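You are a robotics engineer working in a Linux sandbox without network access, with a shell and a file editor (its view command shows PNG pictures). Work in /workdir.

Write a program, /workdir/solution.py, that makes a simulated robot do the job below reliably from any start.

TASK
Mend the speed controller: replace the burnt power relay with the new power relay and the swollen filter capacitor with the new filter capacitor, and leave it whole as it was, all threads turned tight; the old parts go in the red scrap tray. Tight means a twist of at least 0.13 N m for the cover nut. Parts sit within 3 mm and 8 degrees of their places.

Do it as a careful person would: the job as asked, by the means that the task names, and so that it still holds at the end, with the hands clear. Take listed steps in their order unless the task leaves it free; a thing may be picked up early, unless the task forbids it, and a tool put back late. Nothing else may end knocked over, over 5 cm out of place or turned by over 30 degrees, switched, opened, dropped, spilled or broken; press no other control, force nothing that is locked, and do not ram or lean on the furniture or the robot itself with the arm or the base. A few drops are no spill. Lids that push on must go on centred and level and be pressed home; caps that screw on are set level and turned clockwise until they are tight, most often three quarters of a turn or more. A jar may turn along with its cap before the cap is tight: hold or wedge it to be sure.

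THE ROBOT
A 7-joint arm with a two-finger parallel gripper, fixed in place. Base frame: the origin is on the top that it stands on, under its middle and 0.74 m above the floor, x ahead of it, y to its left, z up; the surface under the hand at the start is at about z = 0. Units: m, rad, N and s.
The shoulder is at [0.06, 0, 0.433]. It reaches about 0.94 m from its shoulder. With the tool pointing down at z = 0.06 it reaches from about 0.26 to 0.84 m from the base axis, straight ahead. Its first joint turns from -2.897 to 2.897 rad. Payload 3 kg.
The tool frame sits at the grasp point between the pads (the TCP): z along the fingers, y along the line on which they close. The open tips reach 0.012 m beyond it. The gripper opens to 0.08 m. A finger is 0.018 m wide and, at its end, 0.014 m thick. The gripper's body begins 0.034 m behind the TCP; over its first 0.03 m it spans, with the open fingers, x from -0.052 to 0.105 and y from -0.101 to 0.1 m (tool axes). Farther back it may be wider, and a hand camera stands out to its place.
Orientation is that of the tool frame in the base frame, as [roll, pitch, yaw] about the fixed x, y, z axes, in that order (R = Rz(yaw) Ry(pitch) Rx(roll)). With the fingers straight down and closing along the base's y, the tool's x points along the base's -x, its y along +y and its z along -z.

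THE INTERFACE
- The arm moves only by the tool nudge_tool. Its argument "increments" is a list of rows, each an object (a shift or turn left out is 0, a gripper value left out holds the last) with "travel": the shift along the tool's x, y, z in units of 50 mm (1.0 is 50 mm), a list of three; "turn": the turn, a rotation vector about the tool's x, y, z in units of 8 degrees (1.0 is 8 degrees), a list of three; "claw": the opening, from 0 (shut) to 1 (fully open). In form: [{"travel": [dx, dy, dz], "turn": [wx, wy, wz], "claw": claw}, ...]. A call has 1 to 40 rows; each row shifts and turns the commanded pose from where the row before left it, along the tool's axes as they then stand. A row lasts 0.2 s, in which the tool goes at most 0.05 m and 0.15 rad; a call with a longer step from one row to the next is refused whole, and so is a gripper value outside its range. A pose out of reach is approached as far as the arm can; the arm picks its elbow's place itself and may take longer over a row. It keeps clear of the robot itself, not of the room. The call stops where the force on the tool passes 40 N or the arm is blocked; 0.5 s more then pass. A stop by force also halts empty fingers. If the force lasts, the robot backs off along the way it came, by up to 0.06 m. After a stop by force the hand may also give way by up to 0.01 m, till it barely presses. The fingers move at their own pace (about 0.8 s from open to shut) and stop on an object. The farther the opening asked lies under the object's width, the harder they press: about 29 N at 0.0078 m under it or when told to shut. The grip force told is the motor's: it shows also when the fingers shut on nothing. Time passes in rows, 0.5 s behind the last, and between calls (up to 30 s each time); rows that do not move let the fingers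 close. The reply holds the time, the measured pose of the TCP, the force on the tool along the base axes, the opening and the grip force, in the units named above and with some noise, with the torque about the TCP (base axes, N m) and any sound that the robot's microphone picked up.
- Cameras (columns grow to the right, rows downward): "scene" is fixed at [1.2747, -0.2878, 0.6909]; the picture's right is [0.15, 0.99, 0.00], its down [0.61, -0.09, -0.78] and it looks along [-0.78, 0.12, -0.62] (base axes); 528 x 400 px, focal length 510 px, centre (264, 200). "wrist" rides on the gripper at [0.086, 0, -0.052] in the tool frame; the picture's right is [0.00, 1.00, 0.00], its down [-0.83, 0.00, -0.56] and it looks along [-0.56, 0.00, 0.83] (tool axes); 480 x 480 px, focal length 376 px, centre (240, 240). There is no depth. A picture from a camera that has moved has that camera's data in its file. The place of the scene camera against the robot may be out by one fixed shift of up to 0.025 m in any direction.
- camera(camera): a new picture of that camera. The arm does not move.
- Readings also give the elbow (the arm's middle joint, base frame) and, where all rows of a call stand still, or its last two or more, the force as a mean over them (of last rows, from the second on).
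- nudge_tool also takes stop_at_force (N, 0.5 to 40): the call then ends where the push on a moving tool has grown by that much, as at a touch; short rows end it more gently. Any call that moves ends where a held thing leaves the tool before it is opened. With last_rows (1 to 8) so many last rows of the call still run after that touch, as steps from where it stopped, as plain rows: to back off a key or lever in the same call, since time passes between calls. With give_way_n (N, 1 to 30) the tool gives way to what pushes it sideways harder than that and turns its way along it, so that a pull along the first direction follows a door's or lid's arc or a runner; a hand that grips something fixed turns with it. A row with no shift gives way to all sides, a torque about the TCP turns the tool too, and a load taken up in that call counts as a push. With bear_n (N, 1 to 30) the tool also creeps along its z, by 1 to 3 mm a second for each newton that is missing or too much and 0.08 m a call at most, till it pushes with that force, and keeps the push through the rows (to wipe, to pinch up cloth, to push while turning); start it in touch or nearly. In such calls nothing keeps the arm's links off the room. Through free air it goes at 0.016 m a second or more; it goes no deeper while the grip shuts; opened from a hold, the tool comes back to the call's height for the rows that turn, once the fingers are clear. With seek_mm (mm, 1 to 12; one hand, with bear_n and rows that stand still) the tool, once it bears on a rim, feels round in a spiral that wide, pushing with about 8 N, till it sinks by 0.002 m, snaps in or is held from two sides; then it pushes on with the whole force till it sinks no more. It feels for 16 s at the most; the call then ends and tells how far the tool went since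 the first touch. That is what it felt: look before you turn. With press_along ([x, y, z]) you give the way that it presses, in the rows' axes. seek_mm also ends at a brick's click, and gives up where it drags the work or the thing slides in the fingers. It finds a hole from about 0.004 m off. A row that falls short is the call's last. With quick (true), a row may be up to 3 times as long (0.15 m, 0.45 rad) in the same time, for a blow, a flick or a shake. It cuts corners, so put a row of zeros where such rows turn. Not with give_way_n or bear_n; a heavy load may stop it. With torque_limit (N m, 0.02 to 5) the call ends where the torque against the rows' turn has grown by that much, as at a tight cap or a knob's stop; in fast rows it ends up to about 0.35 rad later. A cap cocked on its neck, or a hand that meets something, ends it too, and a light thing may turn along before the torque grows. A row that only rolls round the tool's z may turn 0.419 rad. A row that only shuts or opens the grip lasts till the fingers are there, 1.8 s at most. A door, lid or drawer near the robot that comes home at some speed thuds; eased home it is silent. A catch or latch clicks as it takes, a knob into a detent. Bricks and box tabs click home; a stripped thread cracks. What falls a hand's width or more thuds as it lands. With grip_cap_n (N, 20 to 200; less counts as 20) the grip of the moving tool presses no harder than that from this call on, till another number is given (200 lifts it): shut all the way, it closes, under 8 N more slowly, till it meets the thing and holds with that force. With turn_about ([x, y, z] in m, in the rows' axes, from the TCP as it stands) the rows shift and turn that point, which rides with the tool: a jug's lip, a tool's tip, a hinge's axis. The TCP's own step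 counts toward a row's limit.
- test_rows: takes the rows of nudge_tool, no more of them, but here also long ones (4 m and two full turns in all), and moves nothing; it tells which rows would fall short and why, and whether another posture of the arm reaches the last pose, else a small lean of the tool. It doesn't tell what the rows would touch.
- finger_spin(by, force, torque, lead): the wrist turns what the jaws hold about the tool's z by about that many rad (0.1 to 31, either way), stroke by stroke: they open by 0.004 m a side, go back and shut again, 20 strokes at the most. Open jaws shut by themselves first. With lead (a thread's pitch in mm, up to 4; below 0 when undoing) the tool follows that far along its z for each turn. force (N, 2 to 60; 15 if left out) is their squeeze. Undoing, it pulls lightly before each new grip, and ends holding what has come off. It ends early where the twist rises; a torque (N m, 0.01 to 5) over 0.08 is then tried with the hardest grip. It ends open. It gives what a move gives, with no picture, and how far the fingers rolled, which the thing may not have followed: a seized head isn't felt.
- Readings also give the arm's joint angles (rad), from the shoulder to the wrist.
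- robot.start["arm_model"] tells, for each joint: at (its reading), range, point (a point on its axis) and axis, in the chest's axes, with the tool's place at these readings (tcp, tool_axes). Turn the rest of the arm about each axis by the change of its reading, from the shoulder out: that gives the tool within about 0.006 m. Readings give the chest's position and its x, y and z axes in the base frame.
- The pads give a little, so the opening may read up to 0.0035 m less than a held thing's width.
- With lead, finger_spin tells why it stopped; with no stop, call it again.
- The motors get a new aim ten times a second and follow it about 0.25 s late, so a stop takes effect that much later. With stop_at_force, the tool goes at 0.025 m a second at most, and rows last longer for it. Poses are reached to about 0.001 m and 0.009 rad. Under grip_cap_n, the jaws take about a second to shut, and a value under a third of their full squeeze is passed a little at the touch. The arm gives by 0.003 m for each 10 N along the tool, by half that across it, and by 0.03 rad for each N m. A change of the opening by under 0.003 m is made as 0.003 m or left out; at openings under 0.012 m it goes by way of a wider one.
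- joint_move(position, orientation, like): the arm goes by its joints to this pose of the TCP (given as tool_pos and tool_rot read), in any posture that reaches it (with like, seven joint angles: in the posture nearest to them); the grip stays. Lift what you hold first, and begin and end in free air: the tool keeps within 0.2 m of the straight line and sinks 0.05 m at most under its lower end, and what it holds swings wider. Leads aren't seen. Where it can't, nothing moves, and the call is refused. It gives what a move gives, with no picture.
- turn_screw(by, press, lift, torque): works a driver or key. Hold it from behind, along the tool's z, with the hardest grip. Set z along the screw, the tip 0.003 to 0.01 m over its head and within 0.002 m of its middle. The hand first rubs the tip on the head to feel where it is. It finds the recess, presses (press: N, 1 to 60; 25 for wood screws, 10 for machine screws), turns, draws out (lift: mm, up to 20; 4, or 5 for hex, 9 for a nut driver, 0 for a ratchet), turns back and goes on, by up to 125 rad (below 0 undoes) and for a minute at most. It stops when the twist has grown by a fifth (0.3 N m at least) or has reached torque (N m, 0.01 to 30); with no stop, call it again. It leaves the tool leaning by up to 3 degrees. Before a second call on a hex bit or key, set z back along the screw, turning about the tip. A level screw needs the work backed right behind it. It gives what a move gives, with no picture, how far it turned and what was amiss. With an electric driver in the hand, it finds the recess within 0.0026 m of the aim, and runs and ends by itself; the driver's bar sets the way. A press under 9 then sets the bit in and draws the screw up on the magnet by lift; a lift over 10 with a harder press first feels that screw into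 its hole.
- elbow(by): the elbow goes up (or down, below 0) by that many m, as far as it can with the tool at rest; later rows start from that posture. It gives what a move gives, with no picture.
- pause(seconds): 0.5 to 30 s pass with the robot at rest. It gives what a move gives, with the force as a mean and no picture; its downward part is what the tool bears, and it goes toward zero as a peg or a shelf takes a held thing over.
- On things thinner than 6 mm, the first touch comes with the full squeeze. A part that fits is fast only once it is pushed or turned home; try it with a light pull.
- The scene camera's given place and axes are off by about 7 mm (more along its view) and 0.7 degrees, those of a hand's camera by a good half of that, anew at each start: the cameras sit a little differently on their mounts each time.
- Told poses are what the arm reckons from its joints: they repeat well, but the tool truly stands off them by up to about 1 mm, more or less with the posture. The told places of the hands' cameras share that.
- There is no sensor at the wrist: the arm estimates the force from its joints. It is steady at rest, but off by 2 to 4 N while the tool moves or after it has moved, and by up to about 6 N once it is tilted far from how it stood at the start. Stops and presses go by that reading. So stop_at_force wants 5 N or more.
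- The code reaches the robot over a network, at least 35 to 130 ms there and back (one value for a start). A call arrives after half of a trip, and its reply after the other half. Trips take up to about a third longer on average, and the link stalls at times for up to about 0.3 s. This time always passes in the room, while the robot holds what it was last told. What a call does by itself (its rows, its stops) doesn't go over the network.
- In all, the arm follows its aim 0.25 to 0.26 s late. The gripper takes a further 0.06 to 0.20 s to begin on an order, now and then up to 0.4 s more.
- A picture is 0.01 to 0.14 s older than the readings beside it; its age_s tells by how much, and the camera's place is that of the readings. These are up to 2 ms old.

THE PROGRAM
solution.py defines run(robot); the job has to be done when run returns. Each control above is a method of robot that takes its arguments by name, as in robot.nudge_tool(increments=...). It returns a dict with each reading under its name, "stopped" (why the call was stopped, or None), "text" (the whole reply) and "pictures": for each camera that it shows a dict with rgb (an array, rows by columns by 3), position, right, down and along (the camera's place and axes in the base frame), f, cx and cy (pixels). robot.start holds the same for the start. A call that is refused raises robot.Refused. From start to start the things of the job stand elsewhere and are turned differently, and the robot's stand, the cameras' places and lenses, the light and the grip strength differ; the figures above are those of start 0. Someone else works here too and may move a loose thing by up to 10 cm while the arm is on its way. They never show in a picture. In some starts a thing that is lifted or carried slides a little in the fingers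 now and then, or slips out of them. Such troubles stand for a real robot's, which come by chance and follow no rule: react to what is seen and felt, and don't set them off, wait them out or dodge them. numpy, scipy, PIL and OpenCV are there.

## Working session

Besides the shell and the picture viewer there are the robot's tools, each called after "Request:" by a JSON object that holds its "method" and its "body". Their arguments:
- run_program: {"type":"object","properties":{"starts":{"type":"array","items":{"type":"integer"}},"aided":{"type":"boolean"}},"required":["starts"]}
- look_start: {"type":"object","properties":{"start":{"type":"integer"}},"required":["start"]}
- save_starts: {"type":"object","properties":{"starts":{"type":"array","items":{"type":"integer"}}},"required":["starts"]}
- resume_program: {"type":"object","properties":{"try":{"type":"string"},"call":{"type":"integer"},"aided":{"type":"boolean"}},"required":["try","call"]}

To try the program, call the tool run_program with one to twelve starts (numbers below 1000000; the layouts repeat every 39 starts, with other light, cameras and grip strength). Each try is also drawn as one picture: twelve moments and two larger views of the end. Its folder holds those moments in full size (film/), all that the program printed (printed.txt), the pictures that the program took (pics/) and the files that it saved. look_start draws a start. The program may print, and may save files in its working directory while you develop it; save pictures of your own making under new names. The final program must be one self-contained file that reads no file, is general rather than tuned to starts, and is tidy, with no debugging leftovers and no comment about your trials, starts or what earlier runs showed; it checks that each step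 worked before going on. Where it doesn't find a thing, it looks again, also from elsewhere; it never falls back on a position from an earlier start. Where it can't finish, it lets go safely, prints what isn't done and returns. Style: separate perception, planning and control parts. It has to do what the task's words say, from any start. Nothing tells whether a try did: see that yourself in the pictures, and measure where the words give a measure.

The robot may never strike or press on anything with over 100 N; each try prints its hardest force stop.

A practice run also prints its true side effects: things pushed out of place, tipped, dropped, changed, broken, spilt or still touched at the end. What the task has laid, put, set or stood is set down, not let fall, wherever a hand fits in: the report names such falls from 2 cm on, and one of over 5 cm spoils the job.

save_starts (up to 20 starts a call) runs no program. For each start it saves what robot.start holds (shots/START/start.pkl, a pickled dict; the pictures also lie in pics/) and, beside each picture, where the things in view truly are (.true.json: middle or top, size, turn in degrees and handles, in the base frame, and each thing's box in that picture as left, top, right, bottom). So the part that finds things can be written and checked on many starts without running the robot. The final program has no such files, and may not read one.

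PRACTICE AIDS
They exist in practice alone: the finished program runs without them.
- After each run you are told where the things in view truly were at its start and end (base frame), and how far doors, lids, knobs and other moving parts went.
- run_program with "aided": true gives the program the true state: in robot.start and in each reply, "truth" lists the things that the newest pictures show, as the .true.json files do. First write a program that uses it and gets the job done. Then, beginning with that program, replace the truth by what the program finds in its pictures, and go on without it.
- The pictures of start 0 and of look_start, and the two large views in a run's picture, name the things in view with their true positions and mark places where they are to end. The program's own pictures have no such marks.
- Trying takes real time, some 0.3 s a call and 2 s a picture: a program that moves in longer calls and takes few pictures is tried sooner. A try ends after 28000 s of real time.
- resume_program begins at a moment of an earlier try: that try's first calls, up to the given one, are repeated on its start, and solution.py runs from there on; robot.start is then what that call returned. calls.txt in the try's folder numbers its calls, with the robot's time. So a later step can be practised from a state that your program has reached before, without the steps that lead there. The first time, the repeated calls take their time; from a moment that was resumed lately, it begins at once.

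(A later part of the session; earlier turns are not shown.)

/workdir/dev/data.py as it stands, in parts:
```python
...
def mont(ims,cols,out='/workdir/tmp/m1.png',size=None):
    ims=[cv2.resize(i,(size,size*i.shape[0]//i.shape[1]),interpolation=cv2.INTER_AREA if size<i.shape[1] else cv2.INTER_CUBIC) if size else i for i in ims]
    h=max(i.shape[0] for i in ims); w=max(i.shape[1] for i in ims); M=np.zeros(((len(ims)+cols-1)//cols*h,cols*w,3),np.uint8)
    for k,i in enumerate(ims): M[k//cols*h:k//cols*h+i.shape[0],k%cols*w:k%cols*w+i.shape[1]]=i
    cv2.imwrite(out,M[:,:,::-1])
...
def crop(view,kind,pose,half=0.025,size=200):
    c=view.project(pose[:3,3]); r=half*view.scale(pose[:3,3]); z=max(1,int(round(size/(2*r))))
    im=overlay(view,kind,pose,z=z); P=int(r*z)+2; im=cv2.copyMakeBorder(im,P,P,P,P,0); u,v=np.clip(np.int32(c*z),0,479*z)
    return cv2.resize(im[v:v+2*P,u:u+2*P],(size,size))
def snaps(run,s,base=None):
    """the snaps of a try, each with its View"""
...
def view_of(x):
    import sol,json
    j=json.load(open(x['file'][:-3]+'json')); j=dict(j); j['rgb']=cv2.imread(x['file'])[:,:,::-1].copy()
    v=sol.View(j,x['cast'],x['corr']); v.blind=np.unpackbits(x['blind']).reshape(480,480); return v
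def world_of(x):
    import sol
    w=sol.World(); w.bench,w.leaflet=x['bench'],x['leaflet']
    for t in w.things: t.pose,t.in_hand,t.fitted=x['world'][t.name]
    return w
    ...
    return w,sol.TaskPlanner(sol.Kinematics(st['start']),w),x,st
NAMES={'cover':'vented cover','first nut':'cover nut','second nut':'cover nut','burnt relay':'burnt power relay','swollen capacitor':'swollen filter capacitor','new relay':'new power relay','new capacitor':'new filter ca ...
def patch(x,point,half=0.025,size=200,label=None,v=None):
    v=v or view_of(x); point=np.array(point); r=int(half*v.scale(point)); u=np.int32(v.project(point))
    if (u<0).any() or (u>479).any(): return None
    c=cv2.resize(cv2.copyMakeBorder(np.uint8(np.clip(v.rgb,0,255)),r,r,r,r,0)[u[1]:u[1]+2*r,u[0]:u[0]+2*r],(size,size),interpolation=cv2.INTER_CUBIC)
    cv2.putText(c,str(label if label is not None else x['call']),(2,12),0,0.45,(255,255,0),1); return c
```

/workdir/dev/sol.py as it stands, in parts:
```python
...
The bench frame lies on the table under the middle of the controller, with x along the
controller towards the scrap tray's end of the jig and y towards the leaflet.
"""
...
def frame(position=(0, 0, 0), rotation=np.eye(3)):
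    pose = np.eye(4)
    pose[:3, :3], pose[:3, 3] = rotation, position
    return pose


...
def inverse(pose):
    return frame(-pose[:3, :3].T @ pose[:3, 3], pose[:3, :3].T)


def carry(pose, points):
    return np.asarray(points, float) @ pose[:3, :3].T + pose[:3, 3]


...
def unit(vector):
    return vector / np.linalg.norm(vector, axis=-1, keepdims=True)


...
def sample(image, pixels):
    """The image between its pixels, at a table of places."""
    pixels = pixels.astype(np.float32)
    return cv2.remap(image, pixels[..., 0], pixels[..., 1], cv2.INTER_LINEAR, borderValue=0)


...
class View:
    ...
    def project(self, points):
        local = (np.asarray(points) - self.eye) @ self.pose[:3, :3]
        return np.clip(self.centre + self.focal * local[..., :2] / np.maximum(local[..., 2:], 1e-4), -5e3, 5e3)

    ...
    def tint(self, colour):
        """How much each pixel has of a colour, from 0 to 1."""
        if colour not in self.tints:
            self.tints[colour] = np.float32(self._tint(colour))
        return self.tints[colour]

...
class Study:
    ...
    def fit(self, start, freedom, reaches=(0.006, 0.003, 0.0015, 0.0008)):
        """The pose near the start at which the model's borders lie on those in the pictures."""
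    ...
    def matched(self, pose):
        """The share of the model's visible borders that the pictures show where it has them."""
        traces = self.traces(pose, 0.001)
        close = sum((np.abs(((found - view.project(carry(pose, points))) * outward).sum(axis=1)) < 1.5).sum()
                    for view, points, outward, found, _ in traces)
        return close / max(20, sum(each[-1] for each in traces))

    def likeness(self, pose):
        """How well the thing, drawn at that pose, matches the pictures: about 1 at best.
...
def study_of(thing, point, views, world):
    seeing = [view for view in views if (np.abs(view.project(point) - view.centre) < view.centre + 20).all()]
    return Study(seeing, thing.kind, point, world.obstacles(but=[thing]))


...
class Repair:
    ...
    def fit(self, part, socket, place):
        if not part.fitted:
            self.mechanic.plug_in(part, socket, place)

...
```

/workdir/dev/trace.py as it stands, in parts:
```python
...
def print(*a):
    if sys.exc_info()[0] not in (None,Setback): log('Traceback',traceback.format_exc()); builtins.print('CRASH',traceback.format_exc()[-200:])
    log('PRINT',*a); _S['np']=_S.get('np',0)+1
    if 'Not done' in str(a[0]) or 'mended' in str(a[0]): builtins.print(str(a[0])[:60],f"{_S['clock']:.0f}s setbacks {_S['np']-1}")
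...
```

```bash
cd /workdir/dev; cat > t41.py <<'E'
import sol,numpy as np
from data import *
np.set_printoptions(precision=1,suppress=True,linewidth=200)
S=[x for x in snaps(34,100) if 378<=x['call']<=420]
ims=[]
for x in S:
    tr=[q for q in x['truth'] if q['name']=='new filter capacitor']
    if tr:
        c=np.array(tr[0]['centre']); print(x['call'],sol.carry(sol.inverse(x['bench']),c)*1000,tr[0]['tilt'])
        p=patch(x,c,0.05,200)
        if p is not None: ims.append(p)
mont(ims[:10],5)
S=[x for x in snaps(34,98) if 385<=x['call']<=600]
for x in S:
    o=[]
    for n in ('new filter capacitor','scrap tray','swollen filter capacitor','burnt power relay'):
        tr=[q for q in x['truth'] if q['name']==n]
        o.append(f"{sol.carry(sol.inverse(x['bench']),tr[0]['centre'])*1000} t{tr[0]['tilt']}" if tr else '-')
    print(x['call'],x['by'][-3],' | '.join(o))
E
python3 t41.py
```

```text
378 [ 217.6 -169.3   53. ] 13
386 [ 214.7 -170.7   15. ] 0
389 [ 214.7 -170.7   15. ] 0
392 [ 214.7 -170.7   15. ] 0
395 [ 214.7 -170.7   15. ] 0
398 [ 214.7 -170.7   15. ] 0
401 [ 214.7 -170.7   15. ] 0
404 [ 214.7 -170.7   15. ] 0
407 [ 214.7 -170.7   15. ] 0
410 [ 214.7 -170.7   15. ] 0
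413 [ 214.7 -170.7   15. ] 0
416 [ 214.7 -170.7   15. ] 0
419 [ 214.7 -170.7   15. ] 0
385 overview [ 200.9 -113.7   19. ] t90 | [190.2  34.1  19. ] t0 | - | -
388 inspect [ 200.9 -113.7   19. ] t90 | [190.2  34.1  19. ] t0 | [222.   34.9  29. ] t0 | [159.8  34.8  26. ] t0
391 inspect [ 200.9 -113.7   19. ] t90 | [190.2  34.1  19. ] t0 | - | -
394 inspect [ 200.9 -113.7   19. ] t90 | [190.2  34.1  19. ] t0 | [222.   34.9  29. ] t0 | [159.8  34.8  26. ] t0
398 transfer [ 200.9 -113.7   19. ] t90 | [190.2  34.1  19. ] t0 | - | -
409 overview [165.5 -27.4  19. ] t90 | [190.2  34.1  19. ] t0 | [222.   34.9  29. ] t0 | [159.8  34.8  26. ] t0
412 overview [165.5 -27.4  19. ] t90 | [190.2  34.1  19. ] t0 | [222.   34.9  29. ] t0 | [159.8  34.8  26. ] t0
415 overview [165.5 -27.4  19. ] t90 | [190.2  34.1  19. ] t0 | - | -
418 inspect [165.5 -27.4  19. ] t90 | [190.2  34.1  19. ] t0 | [222.   34.9  29. ] t0 | [159.8  34.8  26. ] t0
421 inspect [165.5 -27.4  19. ] t90 | [190.2  34.1  19. ] t0 | [222.   34.9  29. ] t0 | [159.8  34.8  26. ] t0
424 inspect [165.5 -27.4  19. ] t90 | [190.2  34.1  19. ] t0 | [222.   34.9  29. ] t0 | [159.8  34.8  26. ] t0
428 transfer [165.5 -27.4  19. ] t90 | [190.2  34.1  19. ] t0 | [222.   34.9  29. ] t0 | [159.8  34.8  26. ] t0
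435 transfer [165.5 -27.4  54. ] t89 | [187.4  32.7  53. ] t0 | [220.6  32.   63. ] t0 | [157.7  31.3  60. ] t0
440 transfer [169.8 -98.1  53. ] t89 | [109.7 -64.9  57. ] t6 | [ 95.5 -50.8  68. ] t6 | [111.8 -72.7  63. ] t6
451 attempt [ 172.6 -102.4  100. ] t90 | [106.1 -86.9 105. ] t10 | [100.5 -93.9 115. ] t10 | [ 120.3 -101.   109. ] t10
454 let_go [ 339.5 -130.5   45. ] t88 | [ 405.3 -114.2   48. ] t7 | [ 406.7 -102.9   57. ] t7 | [ 386.9 -108.6   53. ] t7
463 overview [ 338.8 -131.2   11. ] t90 | [ 407.4 -116.3   11. ] t0 | [ 408.8 -103.6   21. ] t0 | [ 388.3 -108.6   18. ] t0
466 overview [ 338.8 -131.2   11. ] t90 | - | - | -
469 overview [ 338.8 -131.2   11. ] t90 | - | - | -
472 inspect [ 338.8 -131.2   11. ] t90 | [ 407.4 -116.3   11. ] t0 | [ 408.8 -103.6   21. ] t0 | [ 388.3 -108.6   18. ] t0
475 inspect [ 338.8 -131.2   11. ] t90 | [ 407.4 -116.3   11. ] t0 | [ 408.8 -103.6   21. ] t0 | [ 388.3 -108.6   18. ] t0
478 inspect [ 338.8 -131.2   11. ] t90 | [ 407.4 -116.3   11. ] t0 | [ 408.8 -103.6   21. ] t0 | [ 388.3 -108.6   18. ] t0
482 transfer [ 338.8 -131.2   11. ] t90 | [ 407.4 -116.3   11. ] t0 | [ 408.8 -103.6   21. ] t0 | [ 388.3 -108.6   18. ] t0
489 transfer [ 338.8 -131.2   45. ] t90 | [ 406.  -116.3   45. ] t1 | [ 407.4 -103.6   55. ] t1 | [ 386.9 -108.6   52. ] t1
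492 transfer [179.7 -91.   54. ] t90 | [133.  -40.2  55. ] t1 | [118.8 -47.3  65. ] t1 | [135.8 -61.4  62. ] t1
500 overview [180.4 -91.8  19. ] t90 | [133.  -40.2  21. ] t3 | [119.5 -48.   31. ] t3 | [135.8 -61.4  28. ] t3
503 overview [180.4 -91.8  19. ] t90 | [133.  -40.2  21. ] t3 | [119.5 -48.   31. ] t3 | [135.8 -61.4  28. ] t3
506 overview [180.4 -91.8  19. ] t90 | [133.  -40.2  21. ] t3 | [119.5 -48.   31. ] t3 | [135.8 -61.4  28. ] t3
509 inspect [180.4 -91.8  19. ] t90 | [133.  -40.2  21. ] t3 | [119.5 -48.   31. ] t3 | [135.8 -61.4  28. ] t3
512 inspect [180.4 -91.8  19. ] t90 | [133.  -40.2  21. ] t3 | [119.5 -48.   31. ] t3 | [135.8 -61.4  28. ] t3
515 inspect [180.4 -91.8  19. ] t90 | [133.  -40.2  21. ] t3 | [119.5 -48.   31. ] t3 | [135.8 -61.4  28. ] t3
519 transfer [180.4 -91.8  19. ] t90 | [133.  -40.2  21. ] t3 | [119.5 -48.   31. ] t3 | [135.8 -61.4  28. ] t3
526 transfer [181.1 -92.5  52. ] t90 | [134.4 -40.2  54. ] t2 | [121. -48.  64.] t2 | [137.9 -62.1  61. ] t2
535 overview [345.1 -79.6  11. ] t90 | [ 215.1 -136.3   19. ] t6 | - | [ 227.1 -176.6   18. ] t88
538 overview [345.1 -79.6  11. ] t90 | [ 215.1 -136.3   19. ] t6 | - | [ 227.1 -176.6   18. ] t88
541 overview [345.1 -79.6  11. ] t90 | [ 215.1 -136.3   19. ] t6 | - | -
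544 overview [345.1 -79.6  11. ] t90 | [ 215.1 -136.3   19. ] t6 | - | -
547 overview [345.1 -79.6  11. ] t90 | [ 215.1 -136.3   19. ] t6 | - | -
550 overview [345.1 -79.6  11. ] t90 | [ 215.1 -136.3   19. ] t6 | - | -
553 overview [345.1 -79.6  11. ] t90 | [ 215.1 -136.3   19. ] t6 | - | [ 227.1 -176.6   18. ] t88
556 overview [345.1 -79.6  11. ] t90 | [ 215.1 -136.3   19. ] t6 | - | -
559 overview [345.1 -79.6  11. ] t90 | [ 215.1 -136.3   19. ] t6 | - | -
562 overview [345.1 -79.6  11. ] t90 | [ 215.1 -136.3   19. ] t6 | - | -
565 overview [345.1 -79.6  11. ] t90 | [ 215.1 -136.3   19. ] t6 | - | [ 227.1 -176.6   18. ] t88
568 overview [345.1 -79.6  11. ] t90 | [ 215.1 -136.3   19. ] t6 | - | [ 227.1 -176.6   18. ] t88
571 inspect [345.1 -79.6  11. ] t90 | [ 215.1 -136.3   19. ] t6 | - | [ 227.1 -176.6   18. ] t88
574 inspect [345.1 -79.6  11. ] t90 | [ 215.1 -136.3   19. ] t6 | - | [ 227.1 -176.6   18. ] t88
577 inspect [345.1 -79.6  11. ] t90 | [ 215.1 -136.3   19. ] t6 | - | -
581 transfer [345.1 -79.6  11. ] t90 | [ 215.1 -136.3   19. ] t6 | - | -
588 transfer [344.4 -78.9  46. ] t90 | [ 215.1 -136.3   19. ] t6 | - | -
593 transfer [217.8   9.4  61. ] t19 | [ 215.1 -136.3   19. ] t6 | - | -
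```

View /workdir/tmp/m1.png

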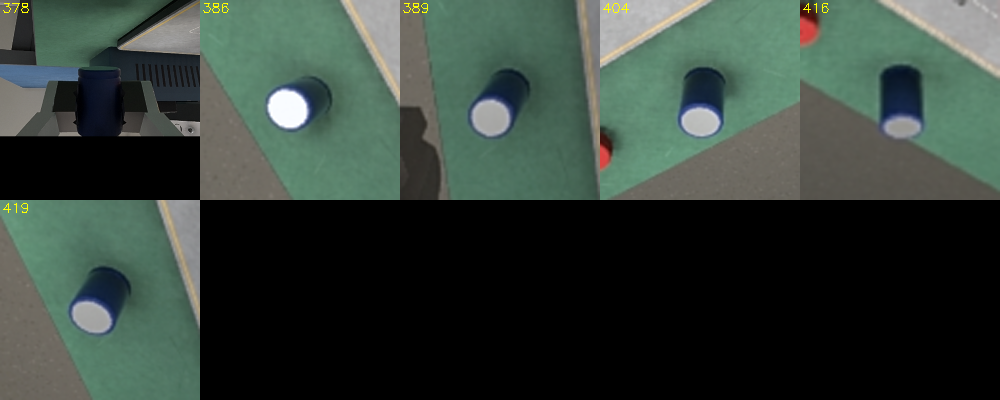

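```bash
cd /workdir; cat src/32_plan.py src/34_grasp.py
```

```text
class Planner:
    """Chooses poses of the hand that the arm reaches and that keep clear of all things."""

    def __init__(self, kinematics, world):
        self.kinematics, self.world = kinematics, world

    def arm_room(self, postures, blocks):
        """The clearance of the wrist and the forearm, taken as a chain of balls."""
        poses, joints, axes = self.kinematics.forward(postures)
        flange = poses[:, :3, 3] - 0.21 * poses[:, :3, 2]
        balls = [(flange, 0.065), (flange - 0.045 * poses[:, :3, 2], 0.055), (joints[:, 4], 0.075)]
        balls += [(joints[:, 4] + side * axes[:, 5], 0.064) for side in (-0.04, 0.06)]
        balls += [(joints[:, 4] + share * (joints[:, 3] - joints[:, 4]), 0.11) for share in (0.2, 0.45)]
        return np.min([nearest(middle[:, None], blocks, radius + 0.03) - radius for middle, radius in balls], axis=0)

    def room(self, poses, postures, opening, but=()):
        """The clearance of the hand and the arm in each pose.

        The finger tips may come close to the ground; they only have to stay above it.
        """
        ground, blocks = self.world.ground(), self.world.obstacles(but)
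        fingers = carry_each(poses, finger_points(opening))
        return np.min([nearest(carry_each(poses, HAND_BODY), ground + blocks),
                       nearest(fingers, blocks) + 0.002,
                       np.where(nearest(fingers, ground) > 0.001, 0.03, -1),
                       self.arm_room(postures, ground + blocks)], axis=0)

    def rate(self, poses, opening, but=(), least=0.004, hover=0.0):
        """A cost for each pose, endless where the hand cannot be, and the postures."""
        poses = np.asarray(poses)
        postures, good = self.kinematics.solve(poses)
        if hover and good.any():
            above = poses[good]
            above[:, 2, 3] += hover
            good[good] = self.kinematics.solve(above, postures[good])[1]
        cost = np.full(len(poses), np.inf)
        if good.any():
            room = self.room(poses[good], postures[good], opening, but)
            tight = np.maximum(0, 1 - (room - least) / 0.016) ** 2
            cost[good] = np.where(room >= least, 2 * tight + self.kinematics.strain(postures[good]), np.inf)
        return cost, postures

    def viewpoint(self, target, distance, posture, mount, tilts, unlike=(), along=(0, 0, -1)):
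        """A pose of the hand from which its camera sees the target well, or None.

        The target shows a little above the middle of the picture. Directions of view near
        `along` are preferred, and those near the ones in `unlike` are avoided.
        """
        sight = unit(mount[:3, 2] - 0.1 * mount[:3, 1])
        poses, costs = [], []
        for heading, tilt, reach in itertools.product(np.arange(0, 360, 20), tilts, (1, 1.25, 1.6)):
            axes = hand_axes(heading * DEG, tilt * DEG)
            way = axes @ sight
            poses.append(frame(target - reach * distance * way - axes @ mount[:3, 3], axes))
            alike = sum(max(0, 1 - np.arccos(min(1, way @ other)) / (40 * DEG)) for other in unlike)
            costs.append(3 * (reach - 1) + 8 * alike + 3 * (1 - way @ along))
        poses = np.array(poses)
        cost, postures = self.rate(poses, 0.08, least=0.02)
        cost += costs + 0.4 * np.abs(postures - posture).max(axis=1)
        around = target + 0.012 * np.array([X, -X, Y, -Y])
        blocks = [block for block in self.world.obstacles() if block.distance(target) > 0.012]
        for index in np.nonzero(np.isfinite(cost))[0]:
            eye = carry(poses[index], mount[:3, 3])
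            cost[index] += 5 * np.any([block.hides(eye, around) for block in blocks], axis=0).mean()
        return poses[np.argmin(cost)] if np.isfinite(cost.min()) else None

    def views_from_above(self, height, x=0.0):
        """Upright poses over the controller that differ by quarter turns of the last joint alone."""
        place = carry(self.world.bench, (x, 0, height))
        bearing = np.arctan2(place[1], place[0] - self.kinematics.points[1, 0])
        poses = [frame(place, hand_axes(bearing - roll)) for roll in (-3.1, -1.55, 0, 1.55)]
        return [pose for pose, cost in zip(poses, self.rate(poses, 0.08)[0]) if np.isfinite(cost)]

    def sweep(self, start, end):
        """The postures through which the joints run from start to end."""
        return np.linspace(start, end, 6 + int(np.abs(end - start).max() / 0.05))

    def sweep_room(self, start, end, opening):
        """The clearance of the hand and its load all along a run of the joints; a deep dip counts as a tight spot."""
        postures = self.sweep(start, end)
        poses = self.kinematics.forward(postures)[0]
        dip = poses[[0, -1], 2, 3].min() - poses[:, 2, 3]
        room = np.minimum(self.room(poses, postures, opening), np.maximum(0.004, 0.052 - dip))
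        load = self.world.held()
        if load:
            x, y, z = load.kind.half
            points = carry(load.in_hand, skin(slab(-z, (-x, x), (-y, y)), slab(z, (-x, x), (-y, y)), 0.01))
            room = np.minimum(room, nearest(carry_each(poses, points), self.world.ground() + self.world.obstacles()))
        return room

    def chains(self, start, end):
        """Ways between two stations, each a pose and a posture: straight, then by ever higher ones."""
        yield [start, end]
        lower = min(start[0][2, 3], end[0][2, 3])
        halfway = (start[1] + end[1]) / 2
        middle = self.kinematics.forward(halfway[None])[0][0]
        upright = frame(middle[:3, 3], least_turn(middle[:3, 2], -Z) @ middle[:3, :3])
        raised = [[], [], []]
        for height in lower + np.array([0.025, 0.05, 0.075, 0.1, 0.14, 0.19, 0.25, 0.32]):
            poses = [shifted(pose, (height - pose[2, 3]) * Z) for pose in (start[0], upright, end[0])]
            postures, good = self.kinematics.solve(poses, [start[1], halfway, end[1]])
            good &= height > np.array([start[0][2, 3], 0, end[0][2, 3]]) + 0.005
            raised = [[(poses[index], postures[index])] if good[index] else raised[index] for index in range(3)]
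            yield [start, *raised[0], *raised[2], end]
            if height > lower + 0.06:
                yield [start, *raised[0], *raised[1], *raised[2], end]

    def route(self, posture, goal, opening):
        """The stations by which the joints take the hand to the goal, as low as is safe."""
        (end,), (good,) = self.kinematics.solve([goal])
        if not good:
            raise Setback("a pose is out of reach")
        best, chosen = -np.inf, None
        for chain in self.chains((self.kinematics.forward(posture[None])[0][0], posture), (goal, end)):
            rooms = [self.sweep_room(a[1], b[1], opening) for a, b in zip(chain, chain[1:])]
            wanted = np.full(len(rooms), 0.012)
            wanted[0] = min(wanted[0], rooms[0][0] - 0.002)
            wanted[-1] = min(wanted[-1], rooms[-1][-1] - 0.002)
            least = np.array([room.min() for room in rooms])
            if (least >= wanted).all():
                return chain[1:]
            if (least >= np.minimum(wanted, 0.003)).all() and (least - wanted).min() > best:
                best, chosen = (least - wanted).min(), chain[1:]
        if chosen is None:
            raise Setback("there is no free way for the arm")
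        return chosen


PAD = 0.0065  # how far beyond the TCP the used part of the pads has its middle
HOVER = 0.06
GRIP_PLAYS, RELEASE_PLAY = (0.016, 0.01), 0.008
SMALL_TILTS, ALL_TILTS = (0, -8, 8, -16, -24), (0, -6, 6, -12, 12, -18, 18, -24, 24, -32, 32, 40, 48)
QUARTER_TURN_TILTS = (-36, -30, -24, 44, 50, 56)


def tip_drop(axes, up=Z):
    """How far the finger tips reach below the middle of the pads."""
    return (0.012 - PAD) * abs(up @ axes[:, 2]) + 0.009 * abs(up @ axes[:, 0])


def hand_on(point, axes):
    """The tool pose with the middle of the pads at that point."""
    return frame(point - PAD * axes[:, 2], axes)


def closing_ways(kind, pose):
    """The directions near the level along which the jaws can close on a thing, with its width."""
    axes = pose[:3, :3].T
    if kind is COVER:
        ways = [(axes[1], 2 * FAN_HALF)]
    elif not kind.is_round:
        ways = list(zip(axes, 2 * kind.half))
    elif abs(pose[2, 2]) > 0.7:
        ways = [(turn(step * 20 * DEG * axes[2]) @ axes[0], 2 * kind.half[0]) for step in range(9)]
    else:
        ways = [(unit(np.cross(axes[2], Z)), 2 * kind.half[0]), (axes[2], 2 * kind.half[2])]
    return [(sign * way, width) for way, width in ways for sign in (1, -1) if abs(way[2]) < 0.72]


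class Grasp:
    """A way to hold a thing, and its own direction that is to point up when it is let go.

    The jaws may stand askew to its faces; they then need a span that is more than its width.
    """

    def __init__(self, in_hand, width, up, cost=0.0, askew=0.0, span=None):
        self.in_hand, self.width, self.up, self.cost = in_hand, width, up, cost
        self.askew, self.span = askew, span or width
        self.opening = None

    def tool(self, pose):
        """The tool pose for a pose of the thing."""
        return pose @ inverse(self.in_hand)


def grasps_on(kind, pose, tilts, quarter_turn=False, askews=(0,), raises=(0,)):
    """Grasps on a thing at that pose: to carry it as it lies, or to turn its top a quarter turn upward."""
    up = pose[:3, :3] @ kind.up(pose)
    if kind.is_round and abs(pose[2, 2]) > 0.7:
        askews = (0,)
    grasps, lean_cost = [], 0 if quarter_turn else 1 / 3 if kind is COVER else 1 / 12
    for (closing, width), tilt in itertools.product(closing_ways(kind, pose), tilts):
        down = unit(closing * (up @ closing) - up)
        axes = np.c_[np.cross(closing, down), closing, down] @ turn(tilt * DEG * Y)
        ups = [up]
        if quarter_turn:
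            ups.append(unit(down * (axes[:, 2] @ down) - axes[:, 2]))
            if (ups[1] - up) @ pose[:3, 2] < 0.5:
                continue
        point = pose[:3, 3].copy()
        for way in ups:
            half = kind.extent(pose, way)
            wanted = half + FAN_HEIGHT / 2 if kind is COVER else 0.0 if quarter_turn else half - 0.011
            point += max(wanted, tip_drop(axes, way) + 0.0022 - half) * way
        for askew, extra in itertools.product(askews, raises):
            if extra == 0 or (point - pose[:3, 3]) @ up + extra - tip_drop(axes, up) < kind.extent(pose, up) - 0.009:
                cost = lean_cost * abs(tilt) + abs(askew) / 12 + extra / 0.004
                tool = hand_on(point + extra * up, turn(askew * DEG * Z) @ axes)
                span = 2 * kind.extent(pose, tool[:3, 1]) if askew else width
                grasps.append(Grasp(inverse(tool) @ pose, width, ups[-1] @ pose[:3, :3], cost, askew * DEG, span))
    return grasps


class Strokes:
    """How the hand turns a nut: to and fro about the upright between two headings, at one tilt."""

    def __init__(self, tilt, low, high):
        self.tilt, self.low, self.high = tilt, low, high
        self.span = high - low

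    def pose(self, nut_place, heading):
        axes = hand_axes(heading, self.tilt)
        return hand_on(nut_place + (tip_drop(axes) - 0.0042) * Z, axes)

    def arc(self, pose, nut_place, angle):
        """The poses by which the hand turns from a pose about the nut's axis; above 0 undoes."""
        count = 1 + int(abs(angle) / (0.12 if self.tilt else 0.3))
        return [level(nut_place, part) @ frame(-nut_place) @ pose for part in np.linspace(0, angle, count + 1)[1:]]


class TaskPlanner(Planner):
    """Chooses how to take a thing and where to put it.

    A goal is a pose of the thing together with a cost.
    """

    def __init__(self, kinematics, world):
        super().__init__(kinematics, world)
        self.failed_grips = []

    def misgiving(self, tool):
        """A cost for gripping in a pose much like one that has failed; after two failures it is ruled out."""
        gaps = [gap(tool, other) for other in self.failed_grips]
        return (0, 4, np.inf)[min(2, sum(distance < 0.012 and angle < 0.25 for distance, angle in gaps))]

    def rank(self, thing, grasps):
        """The grasps that the hand can make, cheapest first; each is given its opening and its whole cost."""
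        ranked = []
        for span in {round(grasp.span, 3) for grasp in grasps}:
            group = [grasp for grasp in grasps if round(grasp.span, 3) == span]
            tools = [grasp.tool(thing.pose) for grasp in group]
            costs = np.array([self.rate(tools, span + play, [thing], 0.003, HOVER)[0] + 0.6 * index
                              for index, play in enumerate(GRIP_PLAYS)])
            for grasp, tool, options in zip(group, tools, costs.T):
                grasp.opening = span + GRIP_PLAYS[np.argmin(options)]
                grasp.cost += options.min() + self.misgiving(tool)
            ranked += [grasp for grasp in group if np.isfinite(grasp.cost)]
        return sorted(ranked, key=lambda grasp: grasp.cost)

    def goal_costs(self, thing, grasp, goals):
        """The whole cost of each goal for a grasp, endless where the grasp cannot bring the thing.

        Finger tips that stand out a little below the thing may touch down before it.
        """
        if not goals:
            return np.array([np.inf])
        poses, extras = zip(*goals)
        opening = grasp.span + RELEASE_PLAY
        tools = np.array([grasp.tool(pose) for pose in poses])
        floors = np.array([pose[2, 3] - thing.kind.extent(pose) for pose in poses])
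        short = np.clip(floors + 0.0015 - carry_each(tools, finger_points(opening))[..., 2].min(axis=1), 0, 0.007)
        tools[:, 2, 3] += short
        return self.rate(tools, opening, [thing], 0.002, HOVER)[0] + extras + short / 0.002

    def least_cost(self, thing, grasp, goals):
        return self.goal_costs(thing, grasp, goals).min()

    def goal_from(self, posture, load, grasp, goals, height):
        """The best goal for the load, counting how far the way to that height over it has to climb."""
        costs = self.goal_costs(load, grasp, goals)
        best, chosen = np.inf, None
        for index in np.argsort(costs)[:20]:
            if costs[index] >= best:
                break
            above = shifted(grasp.tool(goals[index][0]), height * Z)
            try:
                top = max(pose[2, 3] for pose, _ in self.route(posture, above, grasp.span))
            except Setback:
                continue
            cost = costs[index] + 20 * max(0.0, top - max(above[2, 3], 0.1))
            if cost < best:
                best, chosen = cost, goals[index][0]
        if chosen is None:
            raise Setback(f"the hand gets to no place for the {load.name}")
        return chosen

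    def choose(self, thing, grasps, goals_for):
        """The grasp with which the thing is best taken and brought to a goal, or None."""
        best, chosen = np.inf, None
        for tried, grasp in enumerate(self.rank(thing, grasps)):
            if grasp.cost >= best or (chosen and tried >= 6):
                break
            cost = grasp.cost + self.least_cost(thing, grasp, goals_for(grasp))
            if cost < best:
                best, chosen = cost, grasp
        return chosen

    def lies_clear(self, thing):
        """Whether a thing lies apart from all others."""
        x, y, z = thing.kind.half
        points = carry(thing.pose, skin(slab(-z, (-x, x), (-y, y)), slab(z, (-x, x), (-y, y)), 0.01))
        return nearest(points, self.world.obstacles([thing])) > 0.008

    def footing(self, outlines):
        """For sets of points round a footprint, the height of the floor; NaN unless it is flat and bare."""
        floor = self.world.ground_height(outlines)
        bare = (self.world.chart.read(self.world.bare_table, outlines) > 0.5).mean(axis=1) > 0.9
        return np.where((floor > 0).all(axis=1) | ((floor == 0).all(axis=1) & bare), floor[:, 0], np.nan)

    def crowding(self, thing, footprints, wanted):
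        """A cost for how near other things stand to each footprint.

        The wanted distances are those to low things, to tall things and to the parts still to be fetched.
        """
        world = self.world
        blocks = world.obstacles([thing])
        awaited = [block for part in (world.new_relay, world.new_capacitor)
                   if part in world.loose() and part is not thing and part.pose is not None for block in part.blocks()]
        cost = 0
        for group, distance in zip((blocks, [block for block in blocks if block.top > 0.045], awaited), wanted):
            room = nearest(footprints + 0.015 * Z, group, distance)
            cost += np.where(room > 0.012, 3 * (1 - room / distance) ** 2, np.inf)
        return cost

    def bench_places(self, thing, step):
        """Places on a grid over the bench, with a cost for the way there and for an awkward reach."""
        places = bench_chart(self.world.bench, step).points.reshape(-1, 3)
        reach = np.hypot(places[:, 0] - self.kinematics.points[1, 0], places[:, 1])
        cost = 3 * np.linalg.norm(places - thing.place, axis=1) + 15 * np.maximum(0, np.abs(reach - 0.54) - 0.14)
        return places[reach < 0.86], cost[reach < 0.86]

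    def spots(self, thing, count=8):
        """Free places for a small thing, well apart from each other, each with a cost.

        The table's edge is shunned, room is left for the cover while it is still to come off,
        and a red nut is rather not carried over the red tray.
        """
        world = self.world
        places, cost = self.bench_places(thing, 0.02)
        footprints, outlines, verges = (places[:, None] + np.c_[circle(radius, 12), np.zeros(12)]
                                        for radius in (0.018, 0.025, 0.075))
        floor = self.footing(outlines)
        cost += np.where(np.isnan(floor), np.inf, floor == 0) + self.crowding(thing, footprints, (0.05, 0.1, 0.1))
        brink = (world.ground_height(verges) == 0) & (world.chart.read(world.bare_table, verges) < 0.5)
        cost += 2 * brink.mean(axis=1)
        if world.cover.fitted and world.old_relay.fitted:
            cost += 6 * (nearest(footprints + 0.015 * Z, self.cover_berth()) < 0.025)
        if thing.kind is NUT and world.tray.pose is not None:
            ways = np.linspace(places, thing.place, 20, axis=1) * [1, 1, 0]
            cost += 2.5 * (nearest(ways + world.tray.place[2] * Z, world.tray.blocks()) < 0.02)
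        spots = []
        while len(spots) < count and np.isfinite(cost.min()):
            best = np.argmin(cost)
            spots.append((places[best] + floor[best] * Z, cost[best]))
            cost[np.linalg.norm(places - places[best], axis=1) < 0.05] = np.inf
        return spots

    def tray_spots(self, thing):
        """Free places on the floor of the tray, each with a cost."""
        tray = self.world.tray
        others = self.world.obstacles(but=[thing, tray])
        spots = []
        for x, y in itertools.product((-0.03, 0.03, 0), (0, -0.014, 0.014)):
            place = carry(tray.pose, (x, y, TRAY_WALL - TRAY.half[2]))
            room = nearest((place + 0.01 * Z)[None], others, 0.04)
            if room > 0.023:
                spots.append((place, 50 * (0.04 - room) + 30 * abs(y) + (x == 0)))
        return spots

    def cover_goals(self, cover):
        """Free places where the cover stands flat on the jig or on the table."""
        places, way = self.bench_places(cover, 0.01)
        x, y = np.meshgrid(np.linspace(-1, 1, 9), np.linspace(-1, 1, 7))
        grid = np.c_[x.ravel(), y.ravel(), np.zeros(x.size)]
        goals = []
        for yaw in yaw_of(self.world.bench) + np.array([0, 90, 20, 70, -20, -70]) * DEG:
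            outline, footprint = (carry(level((0, 0, 0), yaw), grid * (COVER.half + margin)) for margin in (0.006, 0))
            floor = self.footing(places[:, None] + outline)
            flat = np.nonzero(~np.isnan(floor))[0]
            cost = way[flat] + self.crowding(cover, places[flat, None] + footprint, (0.03, 0.04, 0.12))
            for rank in range(0, min(np.isfinite(cost).sum(), 120), 6):
                best = np.argsort(cost)[rank]
                middle = places[flat[best]] + (floor[flat[best]] + COVER_HALF_HEIGHT) * Z
                goals += [(level(middle, yaw + flip), cost[best]) for flip in (0, np.pi)]
        return goals

    def cover_berth(self):
        """A list with the room that the cover would take if it were set aside now."""
        cover = self.world.cover
        goals = self.cover_goals(cover)
        grasp = self.choose(cover, grasps_on(COVER, cover.pose, SMALL_TILTS), lambda grasp: goals)
        if grasp is None:
            return []
        return [Block(goals[np.argmin(self.goal_costs(cover, grasp, goals))][0], -COVER.half, COVER.half)]

    @staticmethod
    def goals_on(spots, kind, grasp, headings=12):
        """Goals on the spots, with the grasp's direction up, or not quite if the hand would lean far."""
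        back = -grasp.in_hand[2, :3]
        lean = np.arccos(np.clip(back @ grasp.up, -1, 1))
        goals = []
        for short in (0, 7 * DEG, 13 * DEG) if lean > 30 * DEG else (0,):
            up = turn(short * unit(np.cross(grasp.up, back) + 1e-12)) @ grasp.up
            tipped = frame(rotation=least_turn(up, Z) if up[2] > -0.9 else least_turn(-up, Z) @ turn(np.pi * X))
            for (place, cost), yaw in itertools.product(spots, np.arange(headings) * 2 * np.pi / headings):
                goals.append((level(place + kind.extent(tipped) * Z, yaw) @ tipped, cost + short / (9 * DEG)))
        return goals

    def serving(self, thing, grasps, goals_for):
        """Those grasps with which the thing could be brought to a goal, best first."""
        costs = [grasp.cost + self.least_cost(thing, grasp, goals_for(grasp)) for grasp in grasps]
        return [grasps[index] for index in np.argsort(costs) if np.isfinite(costs[index])]

    def staging_goals(self, thing, grasps):
        """Goals at which the thing, the way up it is, would lie well for one of these grasps."""
        if thing.kind is COVER:
            goals = self.cover_goals(thing)
        else:
            flat = thing.kind.resting(frame(rotation=thing.pose[:3, :3]), 0.0)
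            goals = [(level(place, yaw) @ flat, cost) for place, cost in self.spots(thing, 10)
                     for yaw in np.arange(0, 360, 24) * DEG]
        if not goals or not grasps:
            return []
        following = np.min([self.rate([grasp.tool(pose) for pose, _ in goals], grasp.width + 0.03, [thing], 0.003)[0]
                            for grasp in grasps[:4]], axis=0)
        return [(pose, cost + min(more, 20)) for (pose, cost), more in zip(goals, following)]

    def strokes(self, nut, place):
        """The strokes, as upright and as long as may be, that turn a nut at that place."""
        step = 0.1
        bearing = np.arctan2(place[1], place[0] - self.kinematics.points[1, 0])
        headings = bearing + np.arange(-22, 23) * step
        best, chosen = -np.inf, None
        for tilt in np.array([0, -8, -14, -20, -26]) * DEG:
            poses = [Strokes(tilt, 0, 0).pose(place, heading) for heading in headings]
            cost, postures = self.rate(poses, 0.034, [nut, self.world.cover], 0.001, HOVER)
            good = np.isfinite(cost) & (postures[:, 3] > self.kinematics.low[3] + 0.05)
            good[1:] &= np.abs(np.diff(postures[:, 6])) < 1
            for first, last in itertools.combinations(range(len(headings)), 2):
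                if 10 <= last - first <= 36 and good[first:last + 1].all():
                    lopsided = abs(headings[first] + headings[last] - 2 * bearing)
                    worth = (last - first) * step + 6 * tilt - 0.001 * lopsided
                    if worth > best:
                        best, chosen = worth, Strokes(tilt, headings[first], headings[last])
        if chosen is None:
            raise Setback(f"the hand cannot turn the {nut.name}")
        return chosen

    def side_view(self, hover, point, opening):
        """A second pose from which to see a point: the first turned about it, or else raised."""
        turned = [level(point, angle) @ frame(-point) @ hover for angle in (1.5, -1.5, 0.9, -0.9)]
        poses = turned + [shifted(hover, 0.05 * Z)]
        cost, postures = self.rate(poses + [hover], opening, least=0.01)
        cost = cost[:-1] + [0, 0, 1, 1, 4] + 9 * (np.abs(postures[:-1] - postures[-1]).max(axis=1) > 2)
        return poses[np.argmin(cost)] if np.isfinite(cost.min()) else hover
```

```bash
cd /workdir; sed -n 1,60p src/30_kin.py; cd dev; cat > t42.py <<'E'
import sol,numpy as np
from data import *
np.set_printoptions(precision=2,suppress=True,linewidth=200)
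S=[x for x in snaps(34,100) if 386<=x['call']<=420]
ims=[]
for x in S:
    tr=[q for q in x['truth'] if q['name']=='new filter capacitor']
    c=np.array(tr[0]['centre']); v=view_of(x); w=world_of(x)
    if patch(x,c,0.05,200) is None: continue
    st=sol.study_of(w.new_capacitor,c,[v],w); p=sol.frame(c); f=st.fit(p,sol.ON_THE_LEVEL,(0.005,0.003))
    side=sol.unit((v.eye-c)*[1,1,0])*0.011
    px=[sol.sample(cv2.GaussianBlur(v.rgb,(0,0),0.7),v.project(c+side+z*sol.Z)[None,None])[0,0].round().astype(int).tolist() for z in (-0.011,-0.005,0,0.005,0.011)]
    print(x['call'],np.round(st.likeness(p),2),round(st.matched(p),2),np.round(st.likeness(f),2),round(st.matched(f),2),(f-p)[:3,3]*1000,px)
    ims.append(crop(v,sol.CAPACITOR,f,0.035,200)); v.rgb=np.dstack([v.tint('blue')]*3)*255; ims.append(crop(v,sol.CAPACITOR,f,0.035,200))
mont(ims[0::2]+ims[1::2],5)
E
python3 t42.py
```

```text
# ------------------------------------------------------------------------------------------------
# Planning
# ------------------------------------------------------------------------------------------------

class Kinematics:
    """The arm's joints, for many postures at once."""

    LIMIT_MARGIN = 0.08
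    STRAIGHTEST_ELBOW = 0.72

    def __init__(self, start):
        model = start["arm_model"]
        chest = frame(start["chest position"], np.array(start["chest axes"]).T)
        self.rest = np.array(model["at"])
        self.low, self.high = np.array(model["range"]).T + np.array([[1], [-1]]) * self.LIMIT_MARGIN
        self.low[3] = self.STRAIGHTEST_ELBOW
        self.points = carry(chest, model["point"])
        self.axes = unit(np.array(model["axis"]) @ chest[:3, :3].T)
        self.tool = chest @ frame(model["tcp"], turn(turn_vector(np.array(model["tool_axes"]).T)))
        self.cross = np.array([np.cross(np.eye(3), axis) for axis in self.axes])

    def forward(self, postures):
        """The tool poses, and a point on each joint's axis and its direction."""
        count = len(postures)
        change = (postures - self.rest)[:, :, None, None]
        turns = np.eye(3) + np.sin(change) * self.cross + (1 - np.cos(change)) * (self.cross @ self.cross)
        rotation, offset = np.tile(np.eye(3), (count, 1, 1)), np.zeros((count, 3))
        points, axes = np.zeros((2, count, 7, 3))
        for joint in range(7):
            points[:, joint] = rotation @ self.points[joint] + offset
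            axes[:, joint] = rotation @ self.axes[joint]
            rotation = rotation @ turns[:, joint]
            offset = points[:, joint] - rotation @ self.points[joint]
        poses = np.tile(np.eye(4), (count, 1, 1))
        poses[:, :3, :3] = rotation @ self.tool[:3, :3]
        poses[:, :3, 3] = rotation @ self.tool[:3, 3] + offset
        return poses, points, axes

    def solve(self, poses, seed=None):
        """Postures with the elbow up for these tool poses, and whether each one gets there."""
        poses = np.asarray(poses)
        postures = self._guess(poses) if seed is None else np.broadcast_to(seed, (len(poses), 7))
        for sweep in range(36):
            postures = np.clip(postures, self.low, self.high)
            reached, points, axes = self.forward(postures)
            twist = Rotation.from_matrix(poses[:, :3, :3] @ reached[:, :3, :3].transpose(0, 2, 1))
            error = np.hstack([poses[:, :3, 3] - reached[:, :3, 3], 0.3 * twist.as_rotvec()])
            lever = np.cross(axes, reached[:, None, :3, 3] - points)
            transposed = np.concatenate([lever, 0.3 * axes], axis=2)
            jacobian = transposed.transpose(0, 2, 1)
            wish = np.maximum(0, self.low + 0.25 - postures) - np.maximum(0, postures - self.high + 0.25)
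            wish[:, 3] = 0
            wish[:, 2] -= 0.4 * postures[:, 2]
            wish *= sweep < 26
            left = error[:, :, None] - jacobian @ wish[:, :, None]
            step = wish + (transposed @ np.linalg.solve(jacobian @ transposed + 1e-4 * np.eye(6), left))[..., 0]
            postures = postures + step / np.maximum(1, np.abs(step).max(axis=1, keepdims=True) / 0.4)
        postures = np.clip(postures, self.low, self.high)
        return postures, (np.linalg.norm(error, axis=1) < 4e-4) & (np.abs(postures[:, 2]) < 0.8)

386 [0.17 1.07] 0.18 [0.19 1.07] 0.18 [-0.1   0.42 -0.  ] [[47, 69, 63], [38, 57, 56], [34, 53, 54], [32, 50, 55], [30, 47, 64]]
389 [0.22 1.06] 0.16 [0.21 1.07] 0.16 [ 0.    0.39 -0.  ] [[20, 36, 42], [20, 34, 42], [19, 33, 44], [17, 32, 47], [17, 31, 55]]
404 [0.2  1.06] 0.23 [0.2  1.07] 0.21 [-0.51 -0.66 -0.  ] [[19, 35, 48], [18, 33, 44], [20, 36, 51], [19, 35, 55], [20, 36, 64]]
416 [0.28 1.1 ] 0.29 [0.25 1.09] 0.27 [ 3.37 -0.1  -0.  ] [[10, 23, 40], [13, 26, 44], [17, 32, 53], [19, 36, 64], [30, 45, 82]]
419 [0.24 1.06] 0.18 [0.23 1.06] 0.2 [ 0.46  0.21 -0.  ] [[19, 34, 52], [17, 31, 43], [17, 31, 48], [17, 32, 55], [17, 33, 62]]
```

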